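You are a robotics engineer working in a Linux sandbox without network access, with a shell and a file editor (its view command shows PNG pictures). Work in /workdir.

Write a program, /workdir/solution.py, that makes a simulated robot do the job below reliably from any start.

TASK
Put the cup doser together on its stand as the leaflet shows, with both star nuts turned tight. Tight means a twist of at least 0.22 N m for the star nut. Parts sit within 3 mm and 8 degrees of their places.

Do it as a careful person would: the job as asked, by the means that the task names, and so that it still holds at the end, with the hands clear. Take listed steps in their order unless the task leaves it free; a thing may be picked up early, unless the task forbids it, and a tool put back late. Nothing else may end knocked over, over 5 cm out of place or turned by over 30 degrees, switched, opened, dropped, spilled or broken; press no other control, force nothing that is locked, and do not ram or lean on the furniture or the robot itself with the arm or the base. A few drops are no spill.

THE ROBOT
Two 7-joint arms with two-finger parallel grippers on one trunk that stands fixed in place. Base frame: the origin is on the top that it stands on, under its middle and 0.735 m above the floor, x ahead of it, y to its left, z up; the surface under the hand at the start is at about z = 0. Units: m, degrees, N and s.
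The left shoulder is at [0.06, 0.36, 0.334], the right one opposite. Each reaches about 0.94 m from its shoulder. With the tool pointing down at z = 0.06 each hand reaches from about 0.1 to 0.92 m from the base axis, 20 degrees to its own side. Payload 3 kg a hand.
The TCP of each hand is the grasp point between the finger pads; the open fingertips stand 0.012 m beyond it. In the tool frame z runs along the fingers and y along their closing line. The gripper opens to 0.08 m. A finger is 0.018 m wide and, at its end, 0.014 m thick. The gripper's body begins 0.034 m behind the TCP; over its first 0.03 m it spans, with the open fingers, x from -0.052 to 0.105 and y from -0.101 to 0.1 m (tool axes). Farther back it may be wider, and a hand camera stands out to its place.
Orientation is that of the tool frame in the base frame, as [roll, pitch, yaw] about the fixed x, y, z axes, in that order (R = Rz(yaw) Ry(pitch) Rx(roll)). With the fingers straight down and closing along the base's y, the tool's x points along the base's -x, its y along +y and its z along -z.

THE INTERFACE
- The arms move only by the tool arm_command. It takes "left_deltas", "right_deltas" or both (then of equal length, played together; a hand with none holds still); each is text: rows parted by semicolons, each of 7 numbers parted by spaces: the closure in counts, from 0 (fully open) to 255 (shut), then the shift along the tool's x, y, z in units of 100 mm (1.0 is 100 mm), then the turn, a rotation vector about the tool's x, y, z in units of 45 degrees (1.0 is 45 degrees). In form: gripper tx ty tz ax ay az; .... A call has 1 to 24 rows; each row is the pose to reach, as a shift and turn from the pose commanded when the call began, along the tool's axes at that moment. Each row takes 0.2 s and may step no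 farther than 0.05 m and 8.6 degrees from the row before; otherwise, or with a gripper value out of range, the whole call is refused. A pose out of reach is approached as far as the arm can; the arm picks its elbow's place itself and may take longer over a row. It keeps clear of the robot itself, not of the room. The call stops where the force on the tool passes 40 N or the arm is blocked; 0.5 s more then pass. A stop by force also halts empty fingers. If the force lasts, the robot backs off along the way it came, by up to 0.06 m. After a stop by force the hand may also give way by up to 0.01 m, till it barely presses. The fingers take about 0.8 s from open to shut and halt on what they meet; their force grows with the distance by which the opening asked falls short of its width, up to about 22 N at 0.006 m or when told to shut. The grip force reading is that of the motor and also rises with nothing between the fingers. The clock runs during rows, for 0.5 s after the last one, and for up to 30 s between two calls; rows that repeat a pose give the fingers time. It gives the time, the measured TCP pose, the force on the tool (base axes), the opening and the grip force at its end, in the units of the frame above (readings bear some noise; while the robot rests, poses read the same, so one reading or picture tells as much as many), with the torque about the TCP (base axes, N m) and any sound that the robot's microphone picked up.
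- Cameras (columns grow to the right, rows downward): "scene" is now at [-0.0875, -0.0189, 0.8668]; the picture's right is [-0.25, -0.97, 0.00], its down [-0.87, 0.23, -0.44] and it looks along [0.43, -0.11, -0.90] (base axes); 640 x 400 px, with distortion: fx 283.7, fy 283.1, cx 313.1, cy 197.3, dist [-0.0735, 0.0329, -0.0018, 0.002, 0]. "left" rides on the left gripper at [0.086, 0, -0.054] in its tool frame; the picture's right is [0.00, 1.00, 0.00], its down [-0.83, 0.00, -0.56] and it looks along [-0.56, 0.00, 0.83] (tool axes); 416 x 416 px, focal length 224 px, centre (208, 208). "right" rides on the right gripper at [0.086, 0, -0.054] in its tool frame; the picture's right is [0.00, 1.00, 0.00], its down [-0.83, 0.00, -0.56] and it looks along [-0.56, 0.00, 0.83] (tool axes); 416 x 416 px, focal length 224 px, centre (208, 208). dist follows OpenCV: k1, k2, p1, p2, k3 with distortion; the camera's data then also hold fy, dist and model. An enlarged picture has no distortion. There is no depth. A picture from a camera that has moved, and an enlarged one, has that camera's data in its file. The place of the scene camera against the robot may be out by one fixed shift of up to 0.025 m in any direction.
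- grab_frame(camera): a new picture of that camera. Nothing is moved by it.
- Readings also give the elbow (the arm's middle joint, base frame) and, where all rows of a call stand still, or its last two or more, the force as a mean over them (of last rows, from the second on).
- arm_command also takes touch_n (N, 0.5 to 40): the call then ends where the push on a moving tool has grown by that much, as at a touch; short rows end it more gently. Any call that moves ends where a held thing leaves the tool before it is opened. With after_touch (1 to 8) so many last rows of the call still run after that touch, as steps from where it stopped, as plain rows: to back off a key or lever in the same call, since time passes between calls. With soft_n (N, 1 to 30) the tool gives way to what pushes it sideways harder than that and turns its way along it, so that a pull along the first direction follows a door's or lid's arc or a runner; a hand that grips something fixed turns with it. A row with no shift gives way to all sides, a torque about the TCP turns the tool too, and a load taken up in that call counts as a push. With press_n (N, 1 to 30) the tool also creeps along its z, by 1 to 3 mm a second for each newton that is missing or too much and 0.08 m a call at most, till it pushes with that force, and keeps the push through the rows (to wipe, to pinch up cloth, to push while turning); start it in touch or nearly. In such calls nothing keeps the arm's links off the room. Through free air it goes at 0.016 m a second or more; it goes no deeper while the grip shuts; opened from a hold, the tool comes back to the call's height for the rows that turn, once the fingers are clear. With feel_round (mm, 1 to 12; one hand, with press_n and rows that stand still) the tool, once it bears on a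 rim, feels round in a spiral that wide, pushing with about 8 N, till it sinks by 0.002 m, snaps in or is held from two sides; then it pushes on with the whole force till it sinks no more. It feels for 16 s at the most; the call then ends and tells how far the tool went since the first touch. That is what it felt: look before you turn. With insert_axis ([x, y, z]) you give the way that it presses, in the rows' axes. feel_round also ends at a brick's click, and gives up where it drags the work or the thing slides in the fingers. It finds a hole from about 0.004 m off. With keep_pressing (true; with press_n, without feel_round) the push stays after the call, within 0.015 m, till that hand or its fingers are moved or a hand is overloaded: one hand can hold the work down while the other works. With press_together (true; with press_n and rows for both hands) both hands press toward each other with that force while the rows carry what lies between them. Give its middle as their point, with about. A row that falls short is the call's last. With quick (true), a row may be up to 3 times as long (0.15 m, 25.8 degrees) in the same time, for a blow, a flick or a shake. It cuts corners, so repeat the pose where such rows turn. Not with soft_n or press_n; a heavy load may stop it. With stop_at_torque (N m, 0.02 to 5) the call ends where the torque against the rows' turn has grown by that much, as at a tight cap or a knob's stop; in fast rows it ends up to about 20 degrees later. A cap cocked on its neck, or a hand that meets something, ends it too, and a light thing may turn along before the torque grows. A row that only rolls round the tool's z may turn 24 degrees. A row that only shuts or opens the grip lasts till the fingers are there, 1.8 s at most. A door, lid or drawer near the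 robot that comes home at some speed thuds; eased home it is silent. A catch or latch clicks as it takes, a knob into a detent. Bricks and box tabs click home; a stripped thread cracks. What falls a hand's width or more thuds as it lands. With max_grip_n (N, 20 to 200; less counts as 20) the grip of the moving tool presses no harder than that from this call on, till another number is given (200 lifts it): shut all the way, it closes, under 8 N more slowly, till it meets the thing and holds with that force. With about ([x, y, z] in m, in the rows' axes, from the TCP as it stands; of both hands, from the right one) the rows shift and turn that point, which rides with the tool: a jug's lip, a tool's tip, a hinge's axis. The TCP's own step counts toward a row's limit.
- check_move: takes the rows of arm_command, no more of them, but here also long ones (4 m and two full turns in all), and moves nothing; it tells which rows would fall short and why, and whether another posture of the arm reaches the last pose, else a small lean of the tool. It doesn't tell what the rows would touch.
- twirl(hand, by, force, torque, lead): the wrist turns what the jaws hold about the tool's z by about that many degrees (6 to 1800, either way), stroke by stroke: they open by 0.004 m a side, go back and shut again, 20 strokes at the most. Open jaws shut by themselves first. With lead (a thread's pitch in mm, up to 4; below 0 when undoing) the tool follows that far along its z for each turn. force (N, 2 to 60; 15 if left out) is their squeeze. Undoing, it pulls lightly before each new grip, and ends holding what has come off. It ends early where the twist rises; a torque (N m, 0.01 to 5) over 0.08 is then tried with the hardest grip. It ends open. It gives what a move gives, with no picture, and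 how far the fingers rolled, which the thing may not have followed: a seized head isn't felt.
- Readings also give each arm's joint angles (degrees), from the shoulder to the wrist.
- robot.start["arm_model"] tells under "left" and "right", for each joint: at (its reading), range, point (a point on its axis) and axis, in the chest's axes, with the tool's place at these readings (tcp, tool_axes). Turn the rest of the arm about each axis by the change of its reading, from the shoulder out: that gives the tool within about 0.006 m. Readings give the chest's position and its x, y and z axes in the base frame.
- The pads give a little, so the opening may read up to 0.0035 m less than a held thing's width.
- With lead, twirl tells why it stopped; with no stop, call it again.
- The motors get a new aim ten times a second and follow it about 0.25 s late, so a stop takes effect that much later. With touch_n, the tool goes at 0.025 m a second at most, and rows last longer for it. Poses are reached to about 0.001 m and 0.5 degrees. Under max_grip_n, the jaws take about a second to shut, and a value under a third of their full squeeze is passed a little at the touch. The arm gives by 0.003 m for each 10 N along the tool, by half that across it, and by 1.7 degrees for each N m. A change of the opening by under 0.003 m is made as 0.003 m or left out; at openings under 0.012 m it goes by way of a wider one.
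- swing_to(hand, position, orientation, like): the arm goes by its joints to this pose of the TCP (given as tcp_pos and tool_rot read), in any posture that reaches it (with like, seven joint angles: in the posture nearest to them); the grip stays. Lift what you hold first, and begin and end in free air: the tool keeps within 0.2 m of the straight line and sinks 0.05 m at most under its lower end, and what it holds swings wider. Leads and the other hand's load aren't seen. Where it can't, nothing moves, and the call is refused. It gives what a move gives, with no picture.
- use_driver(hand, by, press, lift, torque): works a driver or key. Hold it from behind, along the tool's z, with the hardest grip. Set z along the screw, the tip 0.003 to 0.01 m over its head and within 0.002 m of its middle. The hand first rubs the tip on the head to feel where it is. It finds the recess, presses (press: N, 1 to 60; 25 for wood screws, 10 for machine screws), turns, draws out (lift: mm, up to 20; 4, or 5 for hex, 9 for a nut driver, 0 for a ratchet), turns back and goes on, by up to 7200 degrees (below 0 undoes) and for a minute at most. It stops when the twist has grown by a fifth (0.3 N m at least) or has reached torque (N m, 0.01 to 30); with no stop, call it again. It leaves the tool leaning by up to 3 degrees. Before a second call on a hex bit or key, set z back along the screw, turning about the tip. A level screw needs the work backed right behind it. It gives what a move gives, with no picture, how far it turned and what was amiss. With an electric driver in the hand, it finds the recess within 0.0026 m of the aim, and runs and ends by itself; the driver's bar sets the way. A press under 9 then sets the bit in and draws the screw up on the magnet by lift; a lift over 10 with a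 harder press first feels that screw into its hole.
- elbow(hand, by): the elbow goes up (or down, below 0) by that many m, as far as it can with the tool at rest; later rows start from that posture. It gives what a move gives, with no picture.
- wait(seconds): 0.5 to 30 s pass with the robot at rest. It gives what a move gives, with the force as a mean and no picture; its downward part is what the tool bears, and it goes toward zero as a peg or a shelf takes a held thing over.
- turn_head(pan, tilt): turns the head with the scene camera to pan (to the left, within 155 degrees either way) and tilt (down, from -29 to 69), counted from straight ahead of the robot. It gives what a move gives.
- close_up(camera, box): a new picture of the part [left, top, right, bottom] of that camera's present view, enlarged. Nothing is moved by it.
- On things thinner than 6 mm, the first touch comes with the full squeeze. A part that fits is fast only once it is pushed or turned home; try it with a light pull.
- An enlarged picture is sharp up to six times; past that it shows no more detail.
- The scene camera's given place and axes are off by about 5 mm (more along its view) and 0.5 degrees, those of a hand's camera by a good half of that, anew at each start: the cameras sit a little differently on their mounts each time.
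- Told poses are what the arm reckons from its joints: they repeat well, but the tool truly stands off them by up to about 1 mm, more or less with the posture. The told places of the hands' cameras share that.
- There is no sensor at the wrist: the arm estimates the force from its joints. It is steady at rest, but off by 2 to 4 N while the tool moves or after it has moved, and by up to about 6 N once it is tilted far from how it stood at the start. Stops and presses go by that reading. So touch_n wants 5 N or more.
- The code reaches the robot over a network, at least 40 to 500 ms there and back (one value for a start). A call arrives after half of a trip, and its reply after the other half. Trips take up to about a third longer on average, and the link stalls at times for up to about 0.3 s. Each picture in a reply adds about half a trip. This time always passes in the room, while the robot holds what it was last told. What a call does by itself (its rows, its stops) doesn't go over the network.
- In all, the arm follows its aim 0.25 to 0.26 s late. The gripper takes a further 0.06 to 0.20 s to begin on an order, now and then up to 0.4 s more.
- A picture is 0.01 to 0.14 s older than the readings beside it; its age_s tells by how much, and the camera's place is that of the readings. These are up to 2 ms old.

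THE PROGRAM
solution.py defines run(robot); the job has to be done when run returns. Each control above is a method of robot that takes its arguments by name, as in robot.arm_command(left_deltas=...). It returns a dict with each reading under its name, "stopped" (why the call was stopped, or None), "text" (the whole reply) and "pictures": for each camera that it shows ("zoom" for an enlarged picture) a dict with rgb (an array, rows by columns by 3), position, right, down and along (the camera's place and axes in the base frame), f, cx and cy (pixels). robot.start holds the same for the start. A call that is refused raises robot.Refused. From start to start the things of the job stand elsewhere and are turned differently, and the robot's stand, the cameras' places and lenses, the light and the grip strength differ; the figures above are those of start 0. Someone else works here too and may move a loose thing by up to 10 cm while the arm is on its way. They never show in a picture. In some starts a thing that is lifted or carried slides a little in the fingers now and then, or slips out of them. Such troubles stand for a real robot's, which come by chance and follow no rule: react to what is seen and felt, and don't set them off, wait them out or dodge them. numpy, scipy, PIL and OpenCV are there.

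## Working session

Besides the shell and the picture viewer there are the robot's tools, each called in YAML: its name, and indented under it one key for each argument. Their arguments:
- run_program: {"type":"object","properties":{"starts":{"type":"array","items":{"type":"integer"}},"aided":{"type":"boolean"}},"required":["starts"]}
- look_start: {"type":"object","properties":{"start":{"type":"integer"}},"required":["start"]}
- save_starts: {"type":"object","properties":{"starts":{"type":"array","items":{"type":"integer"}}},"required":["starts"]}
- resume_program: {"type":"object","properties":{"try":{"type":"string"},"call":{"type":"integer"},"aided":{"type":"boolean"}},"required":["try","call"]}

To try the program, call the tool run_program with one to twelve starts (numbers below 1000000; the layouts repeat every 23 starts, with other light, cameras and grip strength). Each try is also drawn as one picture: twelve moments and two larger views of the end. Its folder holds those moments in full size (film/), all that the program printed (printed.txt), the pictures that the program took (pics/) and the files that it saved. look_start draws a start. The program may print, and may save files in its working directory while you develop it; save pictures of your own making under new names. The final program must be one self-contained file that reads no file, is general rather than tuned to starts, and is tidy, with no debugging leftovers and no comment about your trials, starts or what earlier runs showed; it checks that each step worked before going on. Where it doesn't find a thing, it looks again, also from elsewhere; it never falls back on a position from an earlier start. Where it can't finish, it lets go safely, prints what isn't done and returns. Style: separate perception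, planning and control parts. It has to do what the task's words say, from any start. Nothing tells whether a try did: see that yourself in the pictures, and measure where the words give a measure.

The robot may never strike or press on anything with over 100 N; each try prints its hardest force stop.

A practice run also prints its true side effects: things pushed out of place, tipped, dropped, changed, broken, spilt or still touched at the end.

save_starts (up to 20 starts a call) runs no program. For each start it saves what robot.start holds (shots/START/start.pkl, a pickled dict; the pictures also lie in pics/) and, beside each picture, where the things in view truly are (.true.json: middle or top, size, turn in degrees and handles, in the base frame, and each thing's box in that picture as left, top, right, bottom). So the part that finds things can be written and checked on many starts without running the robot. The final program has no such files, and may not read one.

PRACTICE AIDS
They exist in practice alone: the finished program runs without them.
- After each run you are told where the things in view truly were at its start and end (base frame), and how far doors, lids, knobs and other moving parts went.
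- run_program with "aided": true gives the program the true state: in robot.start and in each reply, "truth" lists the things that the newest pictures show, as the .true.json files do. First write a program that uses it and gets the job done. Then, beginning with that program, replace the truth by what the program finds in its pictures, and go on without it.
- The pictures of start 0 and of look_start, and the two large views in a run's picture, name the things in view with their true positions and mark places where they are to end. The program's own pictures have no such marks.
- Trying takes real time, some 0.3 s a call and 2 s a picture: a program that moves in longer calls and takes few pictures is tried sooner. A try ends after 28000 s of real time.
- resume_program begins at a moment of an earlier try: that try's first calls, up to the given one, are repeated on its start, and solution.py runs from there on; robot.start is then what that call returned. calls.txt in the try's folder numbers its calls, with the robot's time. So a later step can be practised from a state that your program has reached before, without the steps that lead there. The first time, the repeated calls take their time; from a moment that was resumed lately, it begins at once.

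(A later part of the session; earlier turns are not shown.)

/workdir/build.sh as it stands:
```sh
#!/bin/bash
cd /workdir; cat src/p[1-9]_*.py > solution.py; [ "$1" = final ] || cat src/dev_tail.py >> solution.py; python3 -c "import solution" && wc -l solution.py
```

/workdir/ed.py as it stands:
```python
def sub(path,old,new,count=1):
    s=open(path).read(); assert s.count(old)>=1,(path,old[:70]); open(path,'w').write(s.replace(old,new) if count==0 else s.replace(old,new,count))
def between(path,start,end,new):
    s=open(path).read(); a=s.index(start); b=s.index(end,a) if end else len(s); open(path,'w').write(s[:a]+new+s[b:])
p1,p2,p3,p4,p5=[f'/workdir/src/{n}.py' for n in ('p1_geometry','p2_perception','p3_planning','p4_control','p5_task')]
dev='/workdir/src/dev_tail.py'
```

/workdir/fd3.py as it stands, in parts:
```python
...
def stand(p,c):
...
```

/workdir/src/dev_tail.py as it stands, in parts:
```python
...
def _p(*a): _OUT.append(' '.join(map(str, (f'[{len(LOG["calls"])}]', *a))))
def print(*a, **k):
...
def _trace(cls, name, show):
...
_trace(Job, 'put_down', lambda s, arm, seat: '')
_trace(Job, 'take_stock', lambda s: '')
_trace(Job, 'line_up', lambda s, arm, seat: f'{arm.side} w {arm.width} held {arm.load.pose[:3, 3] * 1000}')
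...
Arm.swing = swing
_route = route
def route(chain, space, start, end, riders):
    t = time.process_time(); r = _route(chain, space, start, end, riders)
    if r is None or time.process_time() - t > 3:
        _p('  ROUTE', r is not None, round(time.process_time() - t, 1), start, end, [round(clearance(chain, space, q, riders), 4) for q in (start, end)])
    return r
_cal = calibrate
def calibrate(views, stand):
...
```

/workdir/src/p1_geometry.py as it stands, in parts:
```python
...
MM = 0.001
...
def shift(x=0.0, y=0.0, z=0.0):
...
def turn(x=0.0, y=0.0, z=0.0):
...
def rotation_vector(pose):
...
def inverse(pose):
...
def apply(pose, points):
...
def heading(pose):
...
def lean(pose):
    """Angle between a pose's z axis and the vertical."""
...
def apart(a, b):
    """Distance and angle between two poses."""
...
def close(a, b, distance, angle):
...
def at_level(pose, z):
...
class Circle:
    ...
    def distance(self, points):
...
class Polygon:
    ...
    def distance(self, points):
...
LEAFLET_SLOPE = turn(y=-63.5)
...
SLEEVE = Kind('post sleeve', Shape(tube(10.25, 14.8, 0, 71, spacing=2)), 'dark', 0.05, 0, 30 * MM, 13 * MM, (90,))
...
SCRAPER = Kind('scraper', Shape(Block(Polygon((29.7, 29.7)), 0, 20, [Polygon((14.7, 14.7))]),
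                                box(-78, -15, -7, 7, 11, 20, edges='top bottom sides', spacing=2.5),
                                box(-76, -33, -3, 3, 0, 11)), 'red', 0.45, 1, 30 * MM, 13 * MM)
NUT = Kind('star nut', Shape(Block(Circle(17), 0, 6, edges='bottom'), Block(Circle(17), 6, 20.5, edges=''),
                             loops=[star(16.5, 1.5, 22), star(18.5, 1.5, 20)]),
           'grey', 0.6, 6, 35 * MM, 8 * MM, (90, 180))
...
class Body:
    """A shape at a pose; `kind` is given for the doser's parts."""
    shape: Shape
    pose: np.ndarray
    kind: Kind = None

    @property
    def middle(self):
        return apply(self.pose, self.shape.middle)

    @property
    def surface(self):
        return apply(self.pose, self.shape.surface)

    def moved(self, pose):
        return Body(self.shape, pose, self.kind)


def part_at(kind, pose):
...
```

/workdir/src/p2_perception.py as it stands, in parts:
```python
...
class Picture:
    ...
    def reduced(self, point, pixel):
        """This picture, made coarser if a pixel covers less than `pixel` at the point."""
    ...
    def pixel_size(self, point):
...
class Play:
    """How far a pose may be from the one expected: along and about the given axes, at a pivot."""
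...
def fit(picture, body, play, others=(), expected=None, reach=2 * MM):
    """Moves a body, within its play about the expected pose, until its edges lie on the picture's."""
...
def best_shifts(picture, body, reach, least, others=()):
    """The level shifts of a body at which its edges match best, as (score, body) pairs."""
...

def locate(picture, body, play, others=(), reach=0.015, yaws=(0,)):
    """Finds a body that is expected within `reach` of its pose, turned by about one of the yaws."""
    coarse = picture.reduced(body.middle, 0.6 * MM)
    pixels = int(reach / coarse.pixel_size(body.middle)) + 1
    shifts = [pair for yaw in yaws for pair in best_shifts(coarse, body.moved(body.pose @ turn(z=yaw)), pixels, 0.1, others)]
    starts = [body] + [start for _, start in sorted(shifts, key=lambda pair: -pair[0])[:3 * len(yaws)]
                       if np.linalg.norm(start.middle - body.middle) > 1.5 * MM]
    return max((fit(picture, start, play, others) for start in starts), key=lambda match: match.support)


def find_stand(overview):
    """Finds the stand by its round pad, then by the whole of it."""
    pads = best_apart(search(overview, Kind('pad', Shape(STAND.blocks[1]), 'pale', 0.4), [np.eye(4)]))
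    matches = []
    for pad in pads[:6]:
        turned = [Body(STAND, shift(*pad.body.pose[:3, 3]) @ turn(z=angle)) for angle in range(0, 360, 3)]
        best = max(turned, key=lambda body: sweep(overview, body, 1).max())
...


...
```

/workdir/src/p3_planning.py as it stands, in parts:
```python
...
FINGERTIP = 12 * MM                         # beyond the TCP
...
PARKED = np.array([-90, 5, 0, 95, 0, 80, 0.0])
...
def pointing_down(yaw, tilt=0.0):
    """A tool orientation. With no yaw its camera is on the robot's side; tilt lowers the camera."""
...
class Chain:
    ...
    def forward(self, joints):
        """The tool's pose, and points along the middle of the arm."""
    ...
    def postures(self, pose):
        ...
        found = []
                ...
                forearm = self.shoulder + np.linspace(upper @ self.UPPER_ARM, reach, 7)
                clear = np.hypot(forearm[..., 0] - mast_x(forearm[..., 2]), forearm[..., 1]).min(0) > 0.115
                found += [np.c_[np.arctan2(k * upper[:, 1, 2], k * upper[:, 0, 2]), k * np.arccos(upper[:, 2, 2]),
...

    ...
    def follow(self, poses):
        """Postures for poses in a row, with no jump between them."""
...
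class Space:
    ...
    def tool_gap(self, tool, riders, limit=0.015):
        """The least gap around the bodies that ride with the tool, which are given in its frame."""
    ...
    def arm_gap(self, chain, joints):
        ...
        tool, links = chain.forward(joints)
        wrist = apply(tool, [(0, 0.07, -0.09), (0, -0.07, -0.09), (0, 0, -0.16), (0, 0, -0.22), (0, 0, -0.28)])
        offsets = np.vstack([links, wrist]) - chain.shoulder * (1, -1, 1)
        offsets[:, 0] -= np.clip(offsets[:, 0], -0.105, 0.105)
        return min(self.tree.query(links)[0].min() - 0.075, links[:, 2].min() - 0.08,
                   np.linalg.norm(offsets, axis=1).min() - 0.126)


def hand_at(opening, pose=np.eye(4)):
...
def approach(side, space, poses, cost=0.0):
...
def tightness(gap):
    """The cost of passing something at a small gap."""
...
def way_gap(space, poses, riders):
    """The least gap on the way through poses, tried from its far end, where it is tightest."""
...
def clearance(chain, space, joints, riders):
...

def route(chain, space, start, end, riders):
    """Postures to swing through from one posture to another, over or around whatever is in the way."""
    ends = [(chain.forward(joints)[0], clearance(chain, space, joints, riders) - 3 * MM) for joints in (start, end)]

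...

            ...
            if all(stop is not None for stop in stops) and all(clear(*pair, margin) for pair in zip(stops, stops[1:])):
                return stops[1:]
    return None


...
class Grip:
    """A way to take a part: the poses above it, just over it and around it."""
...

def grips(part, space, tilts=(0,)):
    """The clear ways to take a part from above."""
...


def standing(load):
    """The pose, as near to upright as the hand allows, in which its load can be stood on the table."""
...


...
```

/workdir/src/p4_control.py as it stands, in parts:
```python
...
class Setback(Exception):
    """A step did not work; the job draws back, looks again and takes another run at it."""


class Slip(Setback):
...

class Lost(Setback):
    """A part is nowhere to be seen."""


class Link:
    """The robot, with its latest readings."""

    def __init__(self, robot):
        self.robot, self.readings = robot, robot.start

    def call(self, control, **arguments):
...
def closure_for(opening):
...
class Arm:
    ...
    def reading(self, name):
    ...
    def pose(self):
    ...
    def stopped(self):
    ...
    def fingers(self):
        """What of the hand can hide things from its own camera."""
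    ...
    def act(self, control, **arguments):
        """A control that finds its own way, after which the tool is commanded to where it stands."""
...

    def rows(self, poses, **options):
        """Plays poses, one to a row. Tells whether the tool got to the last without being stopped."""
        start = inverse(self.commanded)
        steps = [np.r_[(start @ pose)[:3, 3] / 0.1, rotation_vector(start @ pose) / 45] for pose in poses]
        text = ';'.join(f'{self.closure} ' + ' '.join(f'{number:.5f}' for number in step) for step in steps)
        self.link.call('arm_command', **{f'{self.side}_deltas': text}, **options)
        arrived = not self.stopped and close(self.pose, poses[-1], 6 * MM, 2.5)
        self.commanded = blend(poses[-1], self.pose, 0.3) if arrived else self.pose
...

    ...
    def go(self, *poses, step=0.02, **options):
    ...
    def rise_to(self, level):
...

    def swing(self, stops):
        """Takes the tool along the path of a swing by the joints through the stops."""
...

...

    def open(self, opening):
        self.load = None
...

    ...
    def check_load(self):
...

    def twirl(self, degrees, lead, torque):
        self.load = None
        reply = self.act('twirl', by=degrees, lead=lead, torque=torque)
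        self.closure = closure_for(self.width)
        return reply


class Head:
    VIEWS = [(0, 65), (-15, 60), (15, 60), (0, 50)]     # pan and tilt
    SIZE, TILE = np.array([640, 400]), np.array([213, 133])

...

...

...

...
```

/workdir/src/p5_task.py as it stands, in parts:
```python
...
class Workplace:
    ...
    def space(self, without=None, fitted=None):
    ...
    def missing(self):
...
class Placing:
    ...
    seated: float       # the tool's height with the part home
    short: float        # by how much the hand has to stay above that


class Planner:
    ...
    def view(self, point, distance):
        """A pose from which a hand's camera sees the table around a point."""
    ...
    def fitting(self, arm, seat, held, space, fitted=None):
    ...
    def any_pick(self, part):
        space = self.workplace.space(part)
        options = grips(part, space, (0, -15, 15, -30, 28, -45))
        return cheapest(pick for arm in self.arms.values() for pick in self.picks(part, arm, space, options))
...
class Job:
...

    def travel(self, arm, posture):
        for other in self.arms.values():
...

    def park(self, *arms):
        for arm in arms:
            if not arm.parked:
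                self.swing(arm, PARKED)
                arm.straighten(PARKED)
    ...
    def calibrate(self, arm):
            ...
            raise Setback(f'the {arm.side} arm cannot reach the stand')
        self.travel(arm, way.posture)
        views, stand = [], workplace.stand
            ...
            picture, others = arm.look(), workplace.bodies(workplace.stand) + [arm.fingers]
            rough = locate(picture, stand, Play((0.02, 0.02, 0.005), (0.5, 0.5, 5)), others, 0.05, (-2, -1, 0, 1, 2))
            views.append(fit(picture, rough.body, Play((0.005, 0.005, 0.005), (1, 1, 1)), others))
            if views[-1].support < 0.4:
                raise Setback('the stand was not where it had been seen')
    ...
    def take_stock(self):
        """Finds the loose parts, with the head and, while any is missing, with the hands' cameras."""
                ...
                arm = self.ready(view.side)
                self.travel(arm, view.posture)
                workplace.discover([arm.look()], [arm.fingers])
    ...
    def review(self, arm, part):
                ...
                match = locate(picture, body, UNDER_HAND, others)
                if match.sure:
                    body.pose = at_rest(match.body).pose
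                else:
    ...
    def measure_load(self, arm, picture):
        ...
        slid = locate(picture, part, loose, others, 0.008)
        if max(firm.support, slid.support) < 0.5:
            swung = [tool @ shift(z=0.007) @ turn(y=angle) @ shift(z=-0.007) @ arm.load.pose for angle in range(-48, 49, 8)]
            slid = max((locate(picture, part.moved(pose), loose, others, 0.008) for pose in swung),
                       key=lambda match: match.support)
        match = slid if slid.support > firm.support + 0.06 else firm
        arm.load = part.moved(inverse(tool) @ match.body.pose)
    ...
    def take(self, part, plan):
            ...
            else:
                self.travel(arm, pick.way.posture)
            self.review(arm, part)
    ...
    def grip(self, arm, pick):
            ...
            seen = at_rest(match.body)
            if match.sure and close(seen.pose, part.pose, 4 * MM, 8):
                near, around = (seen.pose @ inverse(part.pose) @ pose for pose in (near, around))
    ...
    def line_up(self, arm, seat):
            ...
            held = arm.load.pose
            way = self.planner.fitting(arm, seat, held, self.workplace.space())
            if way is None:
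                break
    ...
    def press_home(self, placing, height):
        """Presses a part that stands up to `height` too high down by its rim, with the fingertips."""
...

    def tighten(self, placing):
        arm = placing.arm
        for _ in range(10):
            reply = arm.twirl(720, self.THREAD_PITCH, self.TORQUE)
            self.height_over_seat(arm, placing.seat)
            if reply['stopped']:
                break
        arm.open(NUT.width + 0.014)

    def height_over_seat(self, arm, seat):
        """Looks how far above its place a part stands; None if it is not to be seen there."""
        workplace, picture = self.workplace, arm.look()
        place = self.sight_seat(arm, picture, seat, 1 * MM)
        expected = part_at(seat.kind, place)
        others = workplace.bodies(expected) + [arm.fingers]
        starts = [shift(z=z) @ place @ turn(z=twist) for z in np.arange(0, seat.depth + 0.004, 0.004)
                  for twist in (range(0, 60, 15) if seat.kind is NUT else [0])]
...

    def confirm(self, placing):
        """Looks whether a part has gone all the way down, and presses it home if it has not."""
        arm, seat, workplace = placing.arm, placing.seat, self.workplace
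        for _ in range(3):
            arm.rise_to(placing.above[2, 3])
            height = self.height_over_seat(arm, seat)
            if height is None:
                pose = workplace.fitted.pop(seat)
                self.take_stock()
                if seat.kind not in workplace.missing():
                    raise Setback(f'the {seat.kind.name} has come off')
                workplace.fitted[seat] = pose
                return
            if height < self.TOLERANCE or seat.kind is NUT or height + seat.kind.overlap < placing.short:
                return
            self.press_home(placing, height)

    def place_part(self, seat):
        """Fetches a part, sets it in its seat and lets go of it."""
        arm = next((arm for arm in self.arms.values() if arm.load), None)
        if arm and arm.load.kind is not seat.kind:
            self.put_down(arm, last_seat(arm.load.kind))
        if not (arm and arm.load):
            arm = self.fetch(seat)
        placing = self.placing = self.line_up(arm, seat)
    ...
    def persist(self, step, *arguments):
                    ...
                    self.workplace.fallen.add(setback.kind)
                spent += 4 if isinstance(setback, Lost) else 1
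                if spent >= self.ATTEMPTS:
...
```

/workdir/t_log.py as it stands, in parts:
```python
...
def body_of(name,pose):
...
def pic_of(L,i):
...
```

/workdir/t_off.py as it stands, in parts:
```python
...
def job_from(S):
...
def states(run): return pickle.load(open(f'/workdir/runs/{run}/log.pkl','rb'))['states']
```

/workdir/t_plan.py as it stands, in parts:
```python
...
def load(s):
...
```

```bash
cd /workdir && cat t_plan.py | head -40; ls shots | head -30; python3 - <<'E'
import json,glob
for f in sorted(glob.glob('/workdir/shots/5/pics/*scene*.true.json')):
    d=json.load(open(f)); 
    for t in (d if isinstance(d,list) else d.get('things',d)):
        if 'scraper' in str(t) or 'disc' in str(t): print(t)
E
cat > t_x.py <<'E'
from t_off import *
S=states('017_start5'); 
for key in (min(S),max(S)):
    job=job_from(S[key]); w=job.workplace
    part=[p for p in w.loose if p.kind is SCRAPER][0]; leaf=w.leaflets[0]
    print(part.pose[:3,3],heading(part.pose),[(l.pose[:3,3],heading(l.pose@inverse(LEAFLET_SLOPE))) for l in w.leaflets], w.stand.pose[:3,3])
    sp=w.space(part)
    for x in (0,-0.045):
      for tilt in (0,-15,-30):
        print(x,tilt,[(yaw,round(1000*sp.tool_gap(part.pose@shift(x,0,0.019)@pointing_down(yaw,tilt),[hand_at(0.05)],0.03))) for yaw in range(0,360,15)])
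E
python3 t_x.py
```

```text
exec(open('t_det.py').read().split("if __name__")[0]); exec(open('src/p3_planning.py').read())
KN={k.name:k for k in KINDS}
np.set_printoptions(precision=3,suppress=True,linewidth=170)
def load(s):
    D=pickle.load(open(f'v/det{s}.pkl','rb')); st=Body(STAND,D['stand'])
    fixed=[st,Body(TRUNK,np.eye(4))]+[Body(LEAFLET,p) for p in D['leaf']]
    parts=[part_at(KN[n],make_pose(p[:3,3]*(1,1,0),spin([0,0,heading(p)]))) for n,p,su,c,sh in D['parts'] if su>.72-.3*sh]
    return st,fixed,parts
if __name__=='__main__':
  for s in map(int,sys.argv[1:]):
    st,fixed,parts=load(s); print('start',s,st.pose[:2,3]); fitted=[]
    for seat in SEATS:
        base=st if seat.on is None else [b for b in fitted if b.kind is seat.on][0]
        place=base.pose@seat.pose; c=[p for p in parts if p.kind is seat.kind]
        if c:
            t=time.time(); p=c[0]; parts.remove(p); sp=Space(fixed+fitted+parts); G=grips(p,sp); t1=time.time()
            A={h:cheapest(approach(h,sp,g.poses,g.cost) for g in G) for h in('left','right')}; t2=time.time()
            held=inverse(G[0].poses[-1])@p.pose if G else None
            F=fittings(seat,place,sp,held) if G else []; t3=time.time()
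            B={h:cheapest(approach(h,sp,f[1],f[0]) for f in F) for h in('left','right')}
            f=lambda A:' '.join(f'{a.cost:5.1f}' if a else '   --' for a in A.values())
            print(f'  {p.kind.name:12}',p.pose[:2,3],f'grips {len(G):2}',f(A),f'| fits {len(F):2}',f(B),np.diff([t,t1,t2,t3,time.time()]).round(1),'' if any(A[h] and B[h] for h in A) else 'XXXX')
        fitted.append(part_at(seat.kind,place))
0
1
10
11
2
3
4
5
6
7
8
9
{'name': 'cup disc', 'centre': [0.401, 0.336, 0.013], 'size': [0.156, 0.156, 0.026], 'yaw': -82.0, 'tilt': 0, 'foot_top_z': [0.0, 0.026], 'box': [225, 140, 269, 178]}
{'name': 'liner disc', 'centre': [0.441, -0.192, 0.013], 'size': [0.156, 0.156, 0.026], 'yaw': 9.0, 'tilt': 0, 'foot_top_z': [0.0, 0.026], 'box': [375, 152, 419, 192]}
[0.548 0.167 0.   ] -67.72280136513591 [(array([0.587, 0.089, 0.001]), np.float64(0.4090390945296184))] [ 0.39  0.11 -0.  ]
0 0 [(0, -19), (15, -14), (30, -6), (45, -11), (60, -12), (75, 2), (90, 4), (105, -3), (120, -12), (135, -21), (150, -21), (165, -21), (180, -19), (195, -14), (210, -11), (225, -12), (240, -13), (255, -12), (270, -12), (285, -9), (300, -12), (315, -21), (330, -21), (345, -21)]
0 -15 [(0, -18), (15, -20), (30, -11), (45, -12), (60, -7), (75, -1), (90, -1), (105, -12), (120, -17), (135, -19), (150, -21), (165, -19), (180, -15), (195, -10), (210, -1), (225, -5), (240, -12), (255, -9), (270, 1), (285, 0), (300, -8), (315, -16), (330, -22), (345, -22)]
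0 -30 [(0, -21), (15, -21), (30, -21), (45, -17), (60, -17), (75, -18), (90, -11), (105, -21), (120, -22), (135, -22), (150, -22), (165, -18), (180, -16), (195, -7), (210, 5), (225, 0), (240, -11), (255, -17), (270, -6), (285, 6), (300, -4), (315, -16), (330, -20), (345, -20)]
-0.045 0 [(0, -10), (15, -6), (30, 0), (45, 12), (60, 23), (75, 23), (90, 15), (105, 2), (120, -6), (135, -10), (150, -11), (165, -11), (180, -10), (195, -6), (210, 0), (225, -8), (240, -9), (255, -10), (270, -8), (285, 1), (300, -6), (315, -10), (330, -11), (345, -11)]
-0.045 -15 [(0, -12), (15, -10), (30, -4), (45, 7), (60, 11), (75, 12), (90, 8), (105, -3), (120, -8), (135, -12), (150, -13), (165, -11), (180, -9), (195, 2), (210, 6), (225, 7), (240, 6), (255, 5), (270, 7), (285, 9), (300, 2), (315, -7), (330, -13), (345, -13)]
-0.045 -30 [(0, -17), (15, -16), (30, -12), (45, -7), (60, -4), (75, -4), (90, 0), (105, -10), (120, -15), (135, -18), (150, -16), (165, -14), (180, -6), (195, 2), (210, 11), (225, 16), (240, 13), (255, 13), (270, 13), (285, 13), (300, 4), (315, -5), (330, -13), (345, -18)]
[0.546 0.166 0.   ] -67.5998153755347 [(array([0.587, 0.089, 0.001]), np.float64(0.4090390945296184))] [ 0.39  0.11 -0.  ]
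0 0 [(0, -18), (15, -12), (30, -6), (45, 6), (60, -1), (75, -8), (90, -8), (105, -7), (120, -10), (135, -20), (150, -21), (165, -22), (180, -18), (195, -12), (210, -10), (225, -11), (240, -12), (255, -13), (270, -11), (285, -8), (300, -10), (315, -20), (330, -21), (345, -22)]
0 -15 [(0, -18), (15, -20), (30, -10), (45, -3), (60, 0), (75, 0), (90, 0), (105, -12), (120, -17), (135, -21), (150, -22), (165, -20), (180, -15), (195, -15), (210, -9), (225, 3), (240, 0), (255, 1), (270, 2), (285, 2), (300, -8), (315, -15), (330, -21), (345, -21)]
0 -30 [(0, -21), (15, -22), (30, -20), (45, -17), (60, -16), (75, -16), (90, -11), (105, -20), (120, -22), (135, -21), (150, -21), (165, -18), (180, -14), (195, -20), (210, -17), (225, -7), (240, 6), (255, 3), (270, 4), (285, 4), (300, -3), (315, -16), (330, -20), (345, -21)]
-0.045 0 [(0, -10), (15, -11), (30, -8), (45, 3), (60, 23), (75, 1), (90, -7), (105, -7), (120, -6), (135, -10), (150, -10), (165, -10), (180, -10), (195, -11), (210, -8), (225, -7), (240, -8), (255, -10), (270, -6), (285, 1), (300, -4), (315, -10), (330, -10), (345, -10)]
-0.045 -15 [(0, -13), (15, -10), (30, -4), (45, 9), (60, 12), (75, 12), (90, 9), (105, -2), (120, -6), (135, -13), (150, -14), (165, -12), (180, -9), (195, -11), (210, -12), (225, -7), (240, 8), (255, 6), (270, 9), (285, 10), (300, 2), (315, -6), (330, -12), (345, -13)]
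-0.045 -30 [(0, -17), (15, -15), (30, -11), (45, -6), (60, -2), (75, -3), (90, 1), (105, -9), (120, -15), (135, -19), (150, -15), (165, -12), (180, -5), (195, -10), (210, -16), (225, -14), (240, -6), (255, 8), (270, 5), (285, 6), (300, 5), (315, -5), (330, -12), (345, -19)]
```

```bash
cd /workdir && python3 - <<'E'
from t_body import *
seen=set()
for tag,poses,text,qr,ql in O:
    k=tuple(qr)
    if k not in seen: seen.add(k); print(round(heading(poses[0]@turn(y=180))),qr,ql)
E
sed -n 63,112p runs/017_start5/dev.txt | cut -c1-200
```

```text
-180 [  50.6   -7.    -0.2  140.1   -0.6   47.  -129.3] [-81.3   5.   -9.1  95.    0.6  80.   -0.7]
-150 [  51.9   -7.1   -1.7  140.1   -0.7   46.9 -159.2] [-81.3   5.   -9.1  95.    0.6  80.   -0.7]
-120 [  53.4   -7.    -3.3  139.9   -0.4   47.1 -189.7] [-81.3   5.   -9.1  95.    0.6  80.   -0.7]
-90 [-35.  -47.2  79.2 135.9  51.6  67.1 102.9] [-81.3   5.1  -9.1  95.    0.6  80.   -0.7]
-60 [  4.7 -10.   45.4 139.8   9.7  47.7 102.8] [-81.3   5.   -9.1  95.    0.6  80.   -0.7]
-30 [ 51.   -7.1  -0.8 140.1   0.1  46.9  80.1] [-81.3   5.   -9.1  95.    0.6  80.   -0.7]
0 [ 52.1  -7.   -1.9 139.8   0.1  47.4  50. ] [-81.3   5.1  -9.1  95.    0.6  80.   -0.7]
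30 [ 53.1  -7.   -2.9 140.   -0.5  47.1  20.7] [-81.3   5.1  -9.1  95.    0.6  80.   -0.7]
60 [ 54.3  -7.   -4.1 139.8  -0.7  47.3  -9. ] [-81.3   5.   -9.1  95.    0.6  80.   -0.7]
90 [ 55.4  -7.   -5.3 139.8  -0.9  47.3 -39.2] [-81.3   5.1  -9.1  95.    0.6  80.   -0.7]
120 [ 56.6  -7.1  -6.4 139.8  -1.2  47.4 -69.2] [-81.3   5.1  -9.1  95.    0.6  80.   -0.7]
150 [ 57.9  -7.2  -7.6 140.   -1.3  47.  -99. ] [-81.3   5.   -9.1  95.    0.6  80.   -0.7]
[83] HEIGHT post sleeve 1.9 tcp 0.2141
[83] fit_part ==== 1 thrust ring t=241.4 real=256 cpu=61
[83] relocate thrust ring [0.273, 0.396] t=241.4 real=256 cpu=62
[87]   swung left 1 [-22.8  16.  -76.   94.6  15.6  81.8 -10.8] dq [ 67.  11. -76.  -0.  16.   2. -11.] elbow off 0.068 err 0.0011 0.32
[91]   swung right 2 [ 39.7  60.1  43.6  78.1 -34.3  46.1 -34.6] dq [-20.   9.  28.  -1. -34.   5.  17.] elbow off 0.079 err 0.0014 0.28
[92]   locate p26 review thrust ring sup 0.71 shown 1.00 col 0.55 d [-1.6  -1.4  -0.04] r [ 0.02 -0.01  2.18]
[92]   locate p26 review dosing cup sup 0.51 shown 1.00 col 0.12 d [-1.78  2.24 -0.12] r [ -0.06   0.   -20.63]
[92]   locate p26 review dosing cup sup 0.53 shown 1.00 col 0.25 d [-1.1   2.72  0.17] r [ 0.01 -0.04 -0.08]
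[92]   locate p26 review dosing cup sup 0.60 shown 1.00 col 0.41 d [-1.4   4.03  0.04] r [-0.02  0.01 -3.15]
[92]   discover [26] [] missing ['dosing cup']
[92] grip right thrust ring [0.271, 0.395] cost 2.4 tilt 15 q [ 39.7  60.1  43.6  78.1 -34.3  46.1 -34.6] t=274.2 real=275 cpu=65
[94]   locate p27 grip thrust ring sup 0.82 shown 1.00 col 0.87 d [-1.    1.54 -0.1 ] r [ 0.1   0.03 19.2 ]
[98]   fit p28 measure_load thrust ring sup 0.85 shown 0.83 col 0.80 d [ 0.32 -0.34 -0.01] r [ 0.15 -0.08  0.46]
[98]   locate p28 measure_load thrust ring sup 0.86 shown 0.83 col 0.80 d [ 0.61 -0.8   0.19] r [ 0.11 -0.13  0.44]
[98] put_down  t=287.6 real=286 cpu=65
[100]   swung right 2 [  55.2   31.7   15.6  109.1    1.9   51.5 -141.6] dq [ 0.  0. -0.  0.  1. -0. -0.] elbow off 0.000 err 0.0008 0.41
[102]   call arm_command right {'touch_n': 5} stopped: stopped in row 7 (right hand): the force on the tool changed by as much as was asked [0.2419, 0.2008, 0.0162] F [0.0, -0.7, 4.1] T [0.28, 0.04, 0
[106]   swung right 1 [  58.5   25.9   13.7  118.8   -9.8   36.6 -131.1] dq [-12.   1.  12.  -0.  -9.   1.   6.] elbow off 0.027 err 0.0009 0.22
[107]   locate p29 review thrust ring sup 0.83 shown 1.00 col 0.57 d [1.26 0.76 0.02] r [-0.02  0.04 -3.37]
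[107]   locate p29 review dosing cup sup 0.59 shown 0.95 col 0.34 d [-0.79 -1.97 -0.19] r [ 0.    0.04 -5.06]
[107]   locate p29 review star nut sup 0.47 shown 1.00 col 0.99 d [-1.38 -1.14  0.22] r [-0.01 -0.   -0.5 ]
[107]   locate p29 review star nut sup 0.73 shown 1.00 col 0.97 d [-1.25 -1.56  0.  ] r [-0.02  0.03  0.4 ]
[107] grip right thrust ring [0.242, 0.201] cost 67.1 tilt 0 q [  58.5   25.9   13.7  118.8   -9.8   36.6 -131.1] t=311.8 real=310 cpu=69
[109]   locate p30 grip thrust ring sup 0.81 shown 0.99 col 0.73 d [-0.28 -0.4  -0.18] r [ 0.05 -0.01  1.16]
[112] line_up right w 0.0421 held [-0.1113  0.     13.5996] t=325.0 real=319 cpu=69
[113]   swung right 1 [ 63.8  18.7  -9.  121.6   4.5  40.4 -38.1] dq [ 9.  0. -9. -0.  4.  0. -3.] elbow off 0.015 err 0.0001 0.12
[114]   fit p31 measure_load thrust ring sup 0.83 shown 0.85 col 0.64 d [ 0.12  0.54 -0.11] r [-0.12  0.05 -0.01]
[114]   locate p31 measure_load thrust ring sup 0.84 shown 0.86 col 0.66 d [ 0.02  1.81 -0.96] r [-0.16  0.16 -3.7 ]
[114]   fit p31 sight_seat stand sup 0.77 shown 0.72 d [-0.   -0.14  0.13] r [-0.01 -0.01  0.12]
[116]   fit p32 measure_load thrust ring sup 0.83 shown 0.82 col 0.58 d [-0.11  0.03 -0.09] r [-0.15  0.04 -0.02]
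[116]   locate p32 measure_load thrust ring sup 0.84 shown 0.82 col 0.59 d [-0.17  0.93 -0.71] r [-0.34  0.13 -3.91]
[116]   fit p32 sight_seat stand sup 0.73 shown 0.55 d [-0.34 -0.26 -0.  ] r [ 0.   -0.    0.05]
[119] slide_home seated 29.8 short 46.0 t=338.9 real=334 cpu=70
[120]   pushed 7  to 96.8 at 97.2 F [-0.7, -0.1, 2.8]
[121]   pushed 14  to 75.8 at 75.7 F [-0.1, 0.7, 2.9]
[124]   fit p33 sight_seat stand sup 0.78 shown 0.69 d [0.08 0.14 0.07] r [-0.02  0.   -0.03]
[124] HEIGHT thrust ring -0.1 tcp 0.159
[124] fit_part ==== 2 cup disc t=348.2 real=344 cpu=70
[124] take_stock  t=348.2 real=344 cpu=70
[127]   swung right 2 [-21.   18.2 -79.2  94.5  17.9  82.2 -12.1] dq [ 69.  13. -79.  -0.  18.   2. -12.] elbow off 0.078 err 0.0015 0.17
[136]   discover [34, 35, 36, 37, 38, 39, 40, 41] ['liner disc [0.439, -0.191]', 'cup disc [0.436, 0.293]', 'cup liner [0.604, -0.327]', 'dose spacer [0.112, -0.177]', 'scraper [0.535, 0.196]', 'cup l
[137]   swung right 1 [-65.9 -23.4  14.9 156.2  -2.1  65.  -21.9] dq [-14.  -1.  14.   0.   5.  -1.  -5.] elbow off 0.032 err 0.0010 0.14
[138]   discover [42] [] missing ['dosing cup']
[139]   swung right 1 [-83.    5.1  -7.3  94.9   0.5  80.1  -0.4] dq [ 7.  0. -7. -0.  0.  0. -0.] elbow off 0.003 err 0.0006 0.10
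[141]   swung left 1 [-62.6 -26.7  13.8 158.8  -0.9  65.8 -20.6] dq [-13.  -1.  13.   0.   6.  -0.  -5.] elbow off 0.034 err 0.0005 0.14
[142]   discover [43] ['dosing cup [0.203, 0.535]', 'dosing cup [0.19, 0.46]', 'dosing cup [0.287, 0.468]'] missing []
[144]   swung left 1 [-24.4  -0.9  34.9 159.8   1.7  20.9 -46.6] dq [-21.  -0.  21.   0.   1.  -0.  -1.] elbow off 0.002 err 0.0006 0.32
[145]   locate p44 review cup disc sup 0.86 shown 1.00 col 0.80 d [-0.61 -0.9   0.38] r [-0.08  0.08  0.06]
[145]   locate p44 review scraper sup 0.80 shown 1.00 col 0.82 d [-1.13 -1.43 -0.12] r [-0.01 -0.05  0.14]
[145] grip left cup disc [0.435, 0.292] cost 41.7 tilt 0 q [-24.4  -0.9  34.9 159.8   1.7  20.9 -46.6] t=420.6 real=423 cpu=106
```

```bash
cd /workdir && python3 - <<'E'
from ed import *
# ---- perception
sub(p2,'''    @property
    def sure(self):
        return self.support > 0.72 - 0.3 * self.shown and self.shown > 0.3 and self.colour > self.body.kind.share
''','''    @property
    def likely(self):
        """Good enough for a part that is expected there."""
        return self.support > 0.72 - 0.3 * self.shown and self.shown > 0.3 and self.colour > 0.4 * self.body.kind.share

    @property
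    def sure(self):
        return self.likely and self.colour > self.body.kind.share
''')
between(p2,'def locate(','def find_stand','''def locate(picture, body, play, others=(), reach=0.015, poses=None):
    """Finds a body that is expected within `reach` of its pose, or of one of several poses."""
    coarse = picture.reduced(body.middle, 0.6 * MM)
    pixels = int(reach / coarse.pixel_size(body.middle)) + 1
    shifts = [pair for pose in poses or [body.pose] for pair in best_shifts(coarse, body.moved(pose), pixels, 0.1, others)]
    starts = [body] + [start for _, start in sorted(shifts, key=lambda pair: -pair[0])[:12 if poses else 3]
                       if not close(start.pose, body.pose, 1.5 * MM, 0.5)]
    return max((fit(picture, start, play, others) for start in starts), key=lambda match: match.support)


''')
sub(p5,'''            rough = locate(picture, stand, Play((0.02, 0.02, 0.005), (0.5, 0.5, 5)), others, 0.05, (-2, -1, 0, 1, 2))
''','''            rough = locate(picture, stand, Play((0.02, 0.02, 0.005), (0.5, 0.5, 5)), others, 0.05,
                           [stand.pose @ turn(z=yaw) for yaw in range(-2, 3)])
''')
sub(p5,'''                if match.sure:
                    body.pose''','''                if match.likely:
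                    body.pose''')
sub(p5,'if match.sure and close(seen.pose','if match.likely and close(seen.pose')
sub(p5,'''        if max(firm.support, slid.support) < 0.5:
            swung = [tool @ shift(z=0.007) @ turn(y=angle) @ shift(z=-0.007) @ arm.load.pose for angle in range(-48, 49, 8)]
            slid = max((locate(picture, part.moved(pose), loose, others, 0.008) for pose in swung),
                       key=lambda match: match.support)
''','''        if max(firm.support, slid.support) < 0.55:
            slid = locate(picture, part, loose, others, 0.008,
                          [tool @ shift(z=0.007) @ turn(y=angle) @ shift(z=z * MM - 0.007) @ arm.load.pose
                           for angle in range(-48, 49, 6) for z in range(-12, 13, 4)])
''')
# ---- planning
sub(p3,'''[:, 2]), forearm[..., 1]).min(0) > 0.115'''.replace('[:, 2]','[..., 2]'),'''[..., 2]), forearm[..., 1]).min(0) > 0.125''')
sub(p3,'''        offsets = np.vstack([links, wrist]) - chain.shoulder * (1, -1, 1)
        offsets[:, 0] -= np.clip(offsets[:, 0], -0.105, 0.105)
        return min(self.tree.query(links)[0].min() - 0.075, links[:, 2].min() - 0.08,
                   np.linalg.norm(offsets, axis=1).min() - 0.126)
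''','''        offsets = np.vstack([links, hand]) - chain.shoulder * (1, -1, 1)
        offsets[:, 0] -= np.clip(offsets[:, 0], -0.105, 0.105)
        return min(self.tree.query(links)[0].min() - 0.075, links[:, 2].min() - 0.08,
                   (np.linalg.norm(offsets, axis=1) - np.repeat([0.16, 0.126], [len(links), len(hand)])).min())
''')
sub(p3,'        wrist = apply(tool, [(0, 0.07','        hand = apply(tool, [(0, 0.07')
sub(p3,'''def route(chain, space, start, end, riders):
    """Postures to swing through from one posture to another, over or around whatever is in the way."""''','''def routes(chain, space, start, end, riders):
    """Lists of postures to swing through from one posture to another, over or around whatever is in the way."""''')
sub(p3,'''                return stops[1:]
    return None
''','''                yield stops[1:]
''')
between(p3,'def grips(','def standing(','''def holds(part, makeshift):
    """Where the fingers can close on a part: a point on its top face, the hand's yaws there, and the width."""
    kind, tipped = part.kind, lean(part.pose)
    top = np.array([0, 0, kind.shape.height])
    if tipped >= 135:
        yield np.zeros(3), range(0, 360, 30 if kind is NUT else 15), 2 * kind.shape.blocks[0].outline.radius
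    elif tipped > 45 or kind is SCRAPER:
        yield top, (0, 180), kind.width
    else:
        yield top, range(0, 360, 30 if kind is NUT else 15), kind.width
    if kind is SCRAPER and makeshift:
        yield from ((top + (x * MM, 0, 0), (0, 180), 14 * MM) for x in (-30, -55))
        yield from ((top + (0, y * MM, 0), (90, 270), kind.width) for y in (-18.2, 18.2))


def grips(part, space, makeshift=False):
    """The clear ways to take a part from above; makeshift ones only do for putting it down elsewhere."""
    tipped = lean(part.pose)
    facing = turn(z=heading(part.pose @ turn(y=-tipped)))
    inward = part.pose[:3, 2] * (1 if tipped >= 135 else -1)
    found = []
    for number, (point, yaws, width) in enumerate(holds(part, makeshift)):
        usual = part.kind.overlap
        for yaw, tilt in itertools.product(yaws, (0, -15, 15, -30, 28, -45) if makeshift else [0]):
            for play, overlap, cost in ((7 * MM, usual, 0), (4 * MM, usual, 4), (4 * MM, 5.5 * MM, 8)):
                tool = (shift(*apply(part.pose, point) + inward * overlap / 2) @ facing @ pointing_down(yaw, tilt)
                        @ shift(z=overlap / 2 - FINGERTIP))
                hand = hand_at(width + 2 * play)
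                rise = max(0, 2 * MM - apply(tool, hand.surface)[:, 2].min())
                tool = shift(z=rise) @ tool
                near = tool @ shift(z=-overlap - 0.012 - 0.0003 * abs(tilt) - (45 < tipped < 135) * width / 3)
                above = near @ shift(z=-max(0.05, 0.115 - near[2, 3]))
                gap = way_gap(space, [above, near, tool], [hand]) if rise < 3 * MM else 0
                if gap > 3 * MM and hand.shape.distance(apply(inverse(tool), part.surface), 1) > 2 * MM:
                    left_over = lean(standing(part.moved(inverse(tool) @ part.pose))) if tipped > 45 else 0
                    found.append(Grip([above, near, tool], width, width + 2 * play,
                                      cost + tightness(gap) + 0.1 * abs(tilt) + left_over + 2 * number))
                    break
    return found


def held_squarely(load):
    """Whether a part sits upright in the middle of the fingers."""
    top = apply(load.pose, (0, 0, load.shape.height))
    return lean(load.pose) > 168 and np.hypot(*top[:2]) < 8 * MM and top[2] < FINGERTIP - 3 * MM


''')
sub(p5,'options = grips(part, space, (0, -15, 15, -30, 28, -45))','options = grips(part, space, makeshift=True)')
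# ---- control
sub(p4,'''class Lost(Setback):
    """A part is nowhere to be seen."""
''','''class Lost(Setback):
    """A part is nowhere to be seen."""
    weight = 4


class OutOfReach(Setback):
    """The arm cannot go the way that was chosen."""
    weight = 0.25
''')
sub(p4,'''takes another run at it."""
''','''takes another run at it."""
    weight = 1      # how many attempts it uses up
''')
sub(p4,'''    def rows(self, poses, **options):
        """Plays poses, one to a row. Tells whether the tool got to the last without being stopped."""
        start = inverse(self.commanded)
        steps = [np.r_[(start @ pose)[:3, 3] / 0.1, rotation_vector(start @ pose) / 45] for pose in poses]
        text = ';'.join(f'{self.closure} ' + ' '.join(f'{number:.5f}' for number in step) for step in steps)
        self.link.call('arm_command', **{f'{self.side}_deltas': text}, **options)
''','''    def deltas(self, poses):
        start = inverse(self.commanded)
        steps = [np.r_[(start @ pose)[:3, 3] / 0.1, rotation_vector(start @ pose) / 45] for pose in poses]
        return {f'{self.side}_deltas': ';'.join(f'{self.closure} ' + ' '.join(f'{number:.5f}' for number in step)
                                                for step in steps)}

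    def can_follow(self, way):
        """Asks the robot whether the arm would get through the poses."""
        sample = way[::-int(np.ceil(len(way) / self.ROWS))][::-1]
        return f'{self.side} hand would fall short' not in self.link.call('check_move', **self.deltas(sample))

    def rows(self, poses, **options):
        """Plays poses, one to a row. Tells whether the tool got to the last without being stopped."""
        self.link.call('arm_command', **self.deltas(poses), **options)
''')
between(p4,'    def swing(self, stops):','    def open(self','''    def path(self, stops):
        """The tool's poses on a swing by the joints through the stops."""
        return [pose for start, end in zip([self.joints, *stops], stops) for pose in self.chain.swing(start, end, 0.04, 7.5)]

    def swing(self, stops):
        if not self.follow(self.path(stops)):
            raise Setback(f'the {self.side} arm was stopped on its way')
        if np.linalg.norm(self.chain.forward(self.joints)[1][0] - self.chain.forward(stops[-1])[1][0]) > 0.07:
            self.straighten(stops[-1])

    def straighten(self, posture):
        """Brings the elbow to where a posture has it, in steps so small that the tool keeps its place."""
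        start, place = self.joints, dict(position=self.reading('tcp_pos'), orientation=self.reading('tool_rot'))
        stray = apart(self.chain.forward((start + posture) / 2)[0], self.chain.forward(start)[0])[0]
        with contextlib.suppress(Setback):
            for like in np.linspace(start, posture, 2 + int(np.sqrt(stray / (6 * MM))))[1:]:
                self.act('swing_to', **place, like=like.tolist())
        self.check_load()

''')
between(p4,'    def twirl(self','class Head','''    def twirl(self, degrees, lead, torque):
        """Screws on what is between the fingers. Gives the reason why that stopped early, if it did."""
        self.load = None
        reply = self.act('twirl', by=degrees, lead=lead, torque=torque)
        self.closure = closure_for(self.width)
        return reply['stopped']


''')
# ---- job
between(p5,'    def travel(self','    def park(self','''    def travel(self, arm, way):
        """Brings an arm to the beginning of an approach. One that it cannot make is not chosen again."""
        self.park(*(other for other in self.arms.values() if other is not arm))
        self.planner.dead_ends.append((arm, way.poses[0]))
        self.swing(arm, way.posture)
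        if not arm.can_follow(way.poses):
            arm.straighten(way.posture)
            if not arm.can_follow(way.poses):
                raise OutOfReach(f'the {arm.side} hand cannot go in that way')
        self.planner.dead_ends.pop()

    def swing(self, arm, posture, insist=False):
        options = routes(arm.chain, self.workplace.space(), arm.joints, posture, arm.riders)
        tried = []
        for stops in itertools.islice(options, 6):
            if arm.can_follow(arm.path(stops)):
                return arm.swing(stops)
            tried.append(stops)
        if not (tried and insist):
            raise OutOfReach(f'there is no clear way for the {arm.side} arm')
        return arm.swing(tried[0])

''')
sub(p5,'self.swing(arm, PARKED)','self.swing(arm, PARKED, insist=True)')
sub(p5,'self.travel(arm, way.posture)','self.travel(arm, way)',0)
sub(p5,'self.travel(arm, view.posture)','self.travel(arm, view)',0)
sub(p5,'self.travel(arm, pick.way.posture)','self.travel(arm, pick.way)',0)
sub(p5,'spent += 4 if isinstance(setback, Lost) else 1','spent += setback.weight')
sub(p5,'''            way = self.planner.fitting(arm, seat, held, self.workplace.space())
            if way is None:''','''            way = held_squarely(arm.load) and self.planner.fitting(arm, seat, held, self.workplace.space())
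            if not way:''')
sub(p5,'''    short: float        # by how much the hand has to stay above that
''','''    short: float        # by how much the hand has to stay above that
    tight: bool = False
''')
between(p5,'    def tighten(self','    def height_over_seat','''    def tighten(self, placing):
        """Runs the nut between the fingers down its stud, until the twist reaches the torque."""
        arm = placing.arm
        stops = (arm.twirl(900, self.THREAD_PITCH, self.TORQUE) for _ in range(4))
        placing.tight = 'rose to the torque' in next(filter(None, stops), '')
        arm.open(NUT.width + 0.014)

    def retighten(self, placing, height):
        """Goes down on a nut that is already on its stud, and tightens it."""
        arm, place = placing.arm, self.workplace.place(placing.seat)
        arm.open(NUT.width + 0.014)
        arm.go(shift(*place[:2, 3] - arm.commanded[:2, 3]) @ arm.commanded)
        arm.go(at_level(arm.commanded, placing.seated + max(height, 0)), step=0.005, touch_n=10)
        self.tighten(placing)

''')
between(p5,'    def confirm(self','    def place_part','''    def confirm(self, placing):
        """Looks whether a part has gone all the way down, and presses or screws it home if it has not."""
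        arm, seat, workplace = placing.arm, placing.seat, self.workplace
        for _ in range(3):
            arm.rise_to(placing.above[2, 3])
            height = self.height_over_seat(arm, seat)
            if height is None:
                pose = workplace.fitted.pop(seat)
                self.take_stock()
                if seat.kind not in workplace.missing():
                    raise Setback(f'the {seat.kind.name} has come off')
                workplace.fitted[seat] = pose
                return
            if seat.kind is NUT:
                if placing.tight and height < self.TOLERANCE:
                    return
                self.retighten(placing, height)
            elif height < self.TOLERANCE or height + seat.kind.overlap < placing.short:
                return
            else:
                self.press_home(placing, height)
        arm.rise_to(placing.above[2, 3])

''')
sub(dev,'''_route = route
def route(chain, space, start, end, riders):
    t = time.process_time(); r = _route(chain, space, start, end, riders)
    if r is None or time.process_time() - t > 3:
        _p('  ROUTE', r is not None, round(time.process_time() - t, 1), start, end, [round(clearance(chain, space, q, riders), 4) for q in (start, end)])
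    return r
''','''_routes = routes
def routes(chain, space, start, end, riders):
    t = time.process_time()
    yield from _routes(chain, space, start, end, riders)
    _p('  ROUTE exhausted', round(time.process_time() - t, 1), start, end, [round(clearance(chain, space, q, riders), 4) for q in (start, end)])
''')
sub(dev,"_trace(Job, 'take_stock'","_trace(Job, 'retighten', lambda s, p, h: h)\n_trace(Job, 'press_home', lambda s, p, h: round(h * 1000, 1))\n_trace(Job, 'take_stock'")
E
./build.sh
cat > t_x.py <<'E'
from t_log import *
L=load('017_start5')
f=[f for f in L['fits'] if f['pic']==19 and f['caller']=='measure_load'][0]
pic=pic_of(L,19); others=[body_of(*o) for o in f['others']]; tool=others[0].pose; part=part_at(SLEEVE,f['start']); held=inverse(tool)@part.pose
import time; t=time.time()
loose=Play((0.008, 1 * MM, 0.008), (1, 10, 8), tool[:3,:3], apply(tool,(0,0,0.007)))
m=locate(pic, part, loose, others, 0.008,[tool @ shift(z=0.007) @ turn(y=angle) @ shift(z=z * MM - 0.007) @ held for angle in range(-48, 49, 6) for z in range(-12, 13, 4)])
print(m.support,(inverse(tool)@m.body.pose).round(4),time.time()-t)
E
python3 t_x.py
```

```text
2129 solution.py
0.6092576442407278 [[-6.936e-01  7.004e-01 -1.683e-01  1.020e-02]
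 [ 7.106e-01  7.036e-01 -3.000e-04 -1.000e-04]
 [ 1.181e-01 -1.198e-01 -9.857e-01  5.600e-02]
 [ 0.000e+00  0.000e+00  0.000e+00  1.000e+00]] 0.35155749320983887
```

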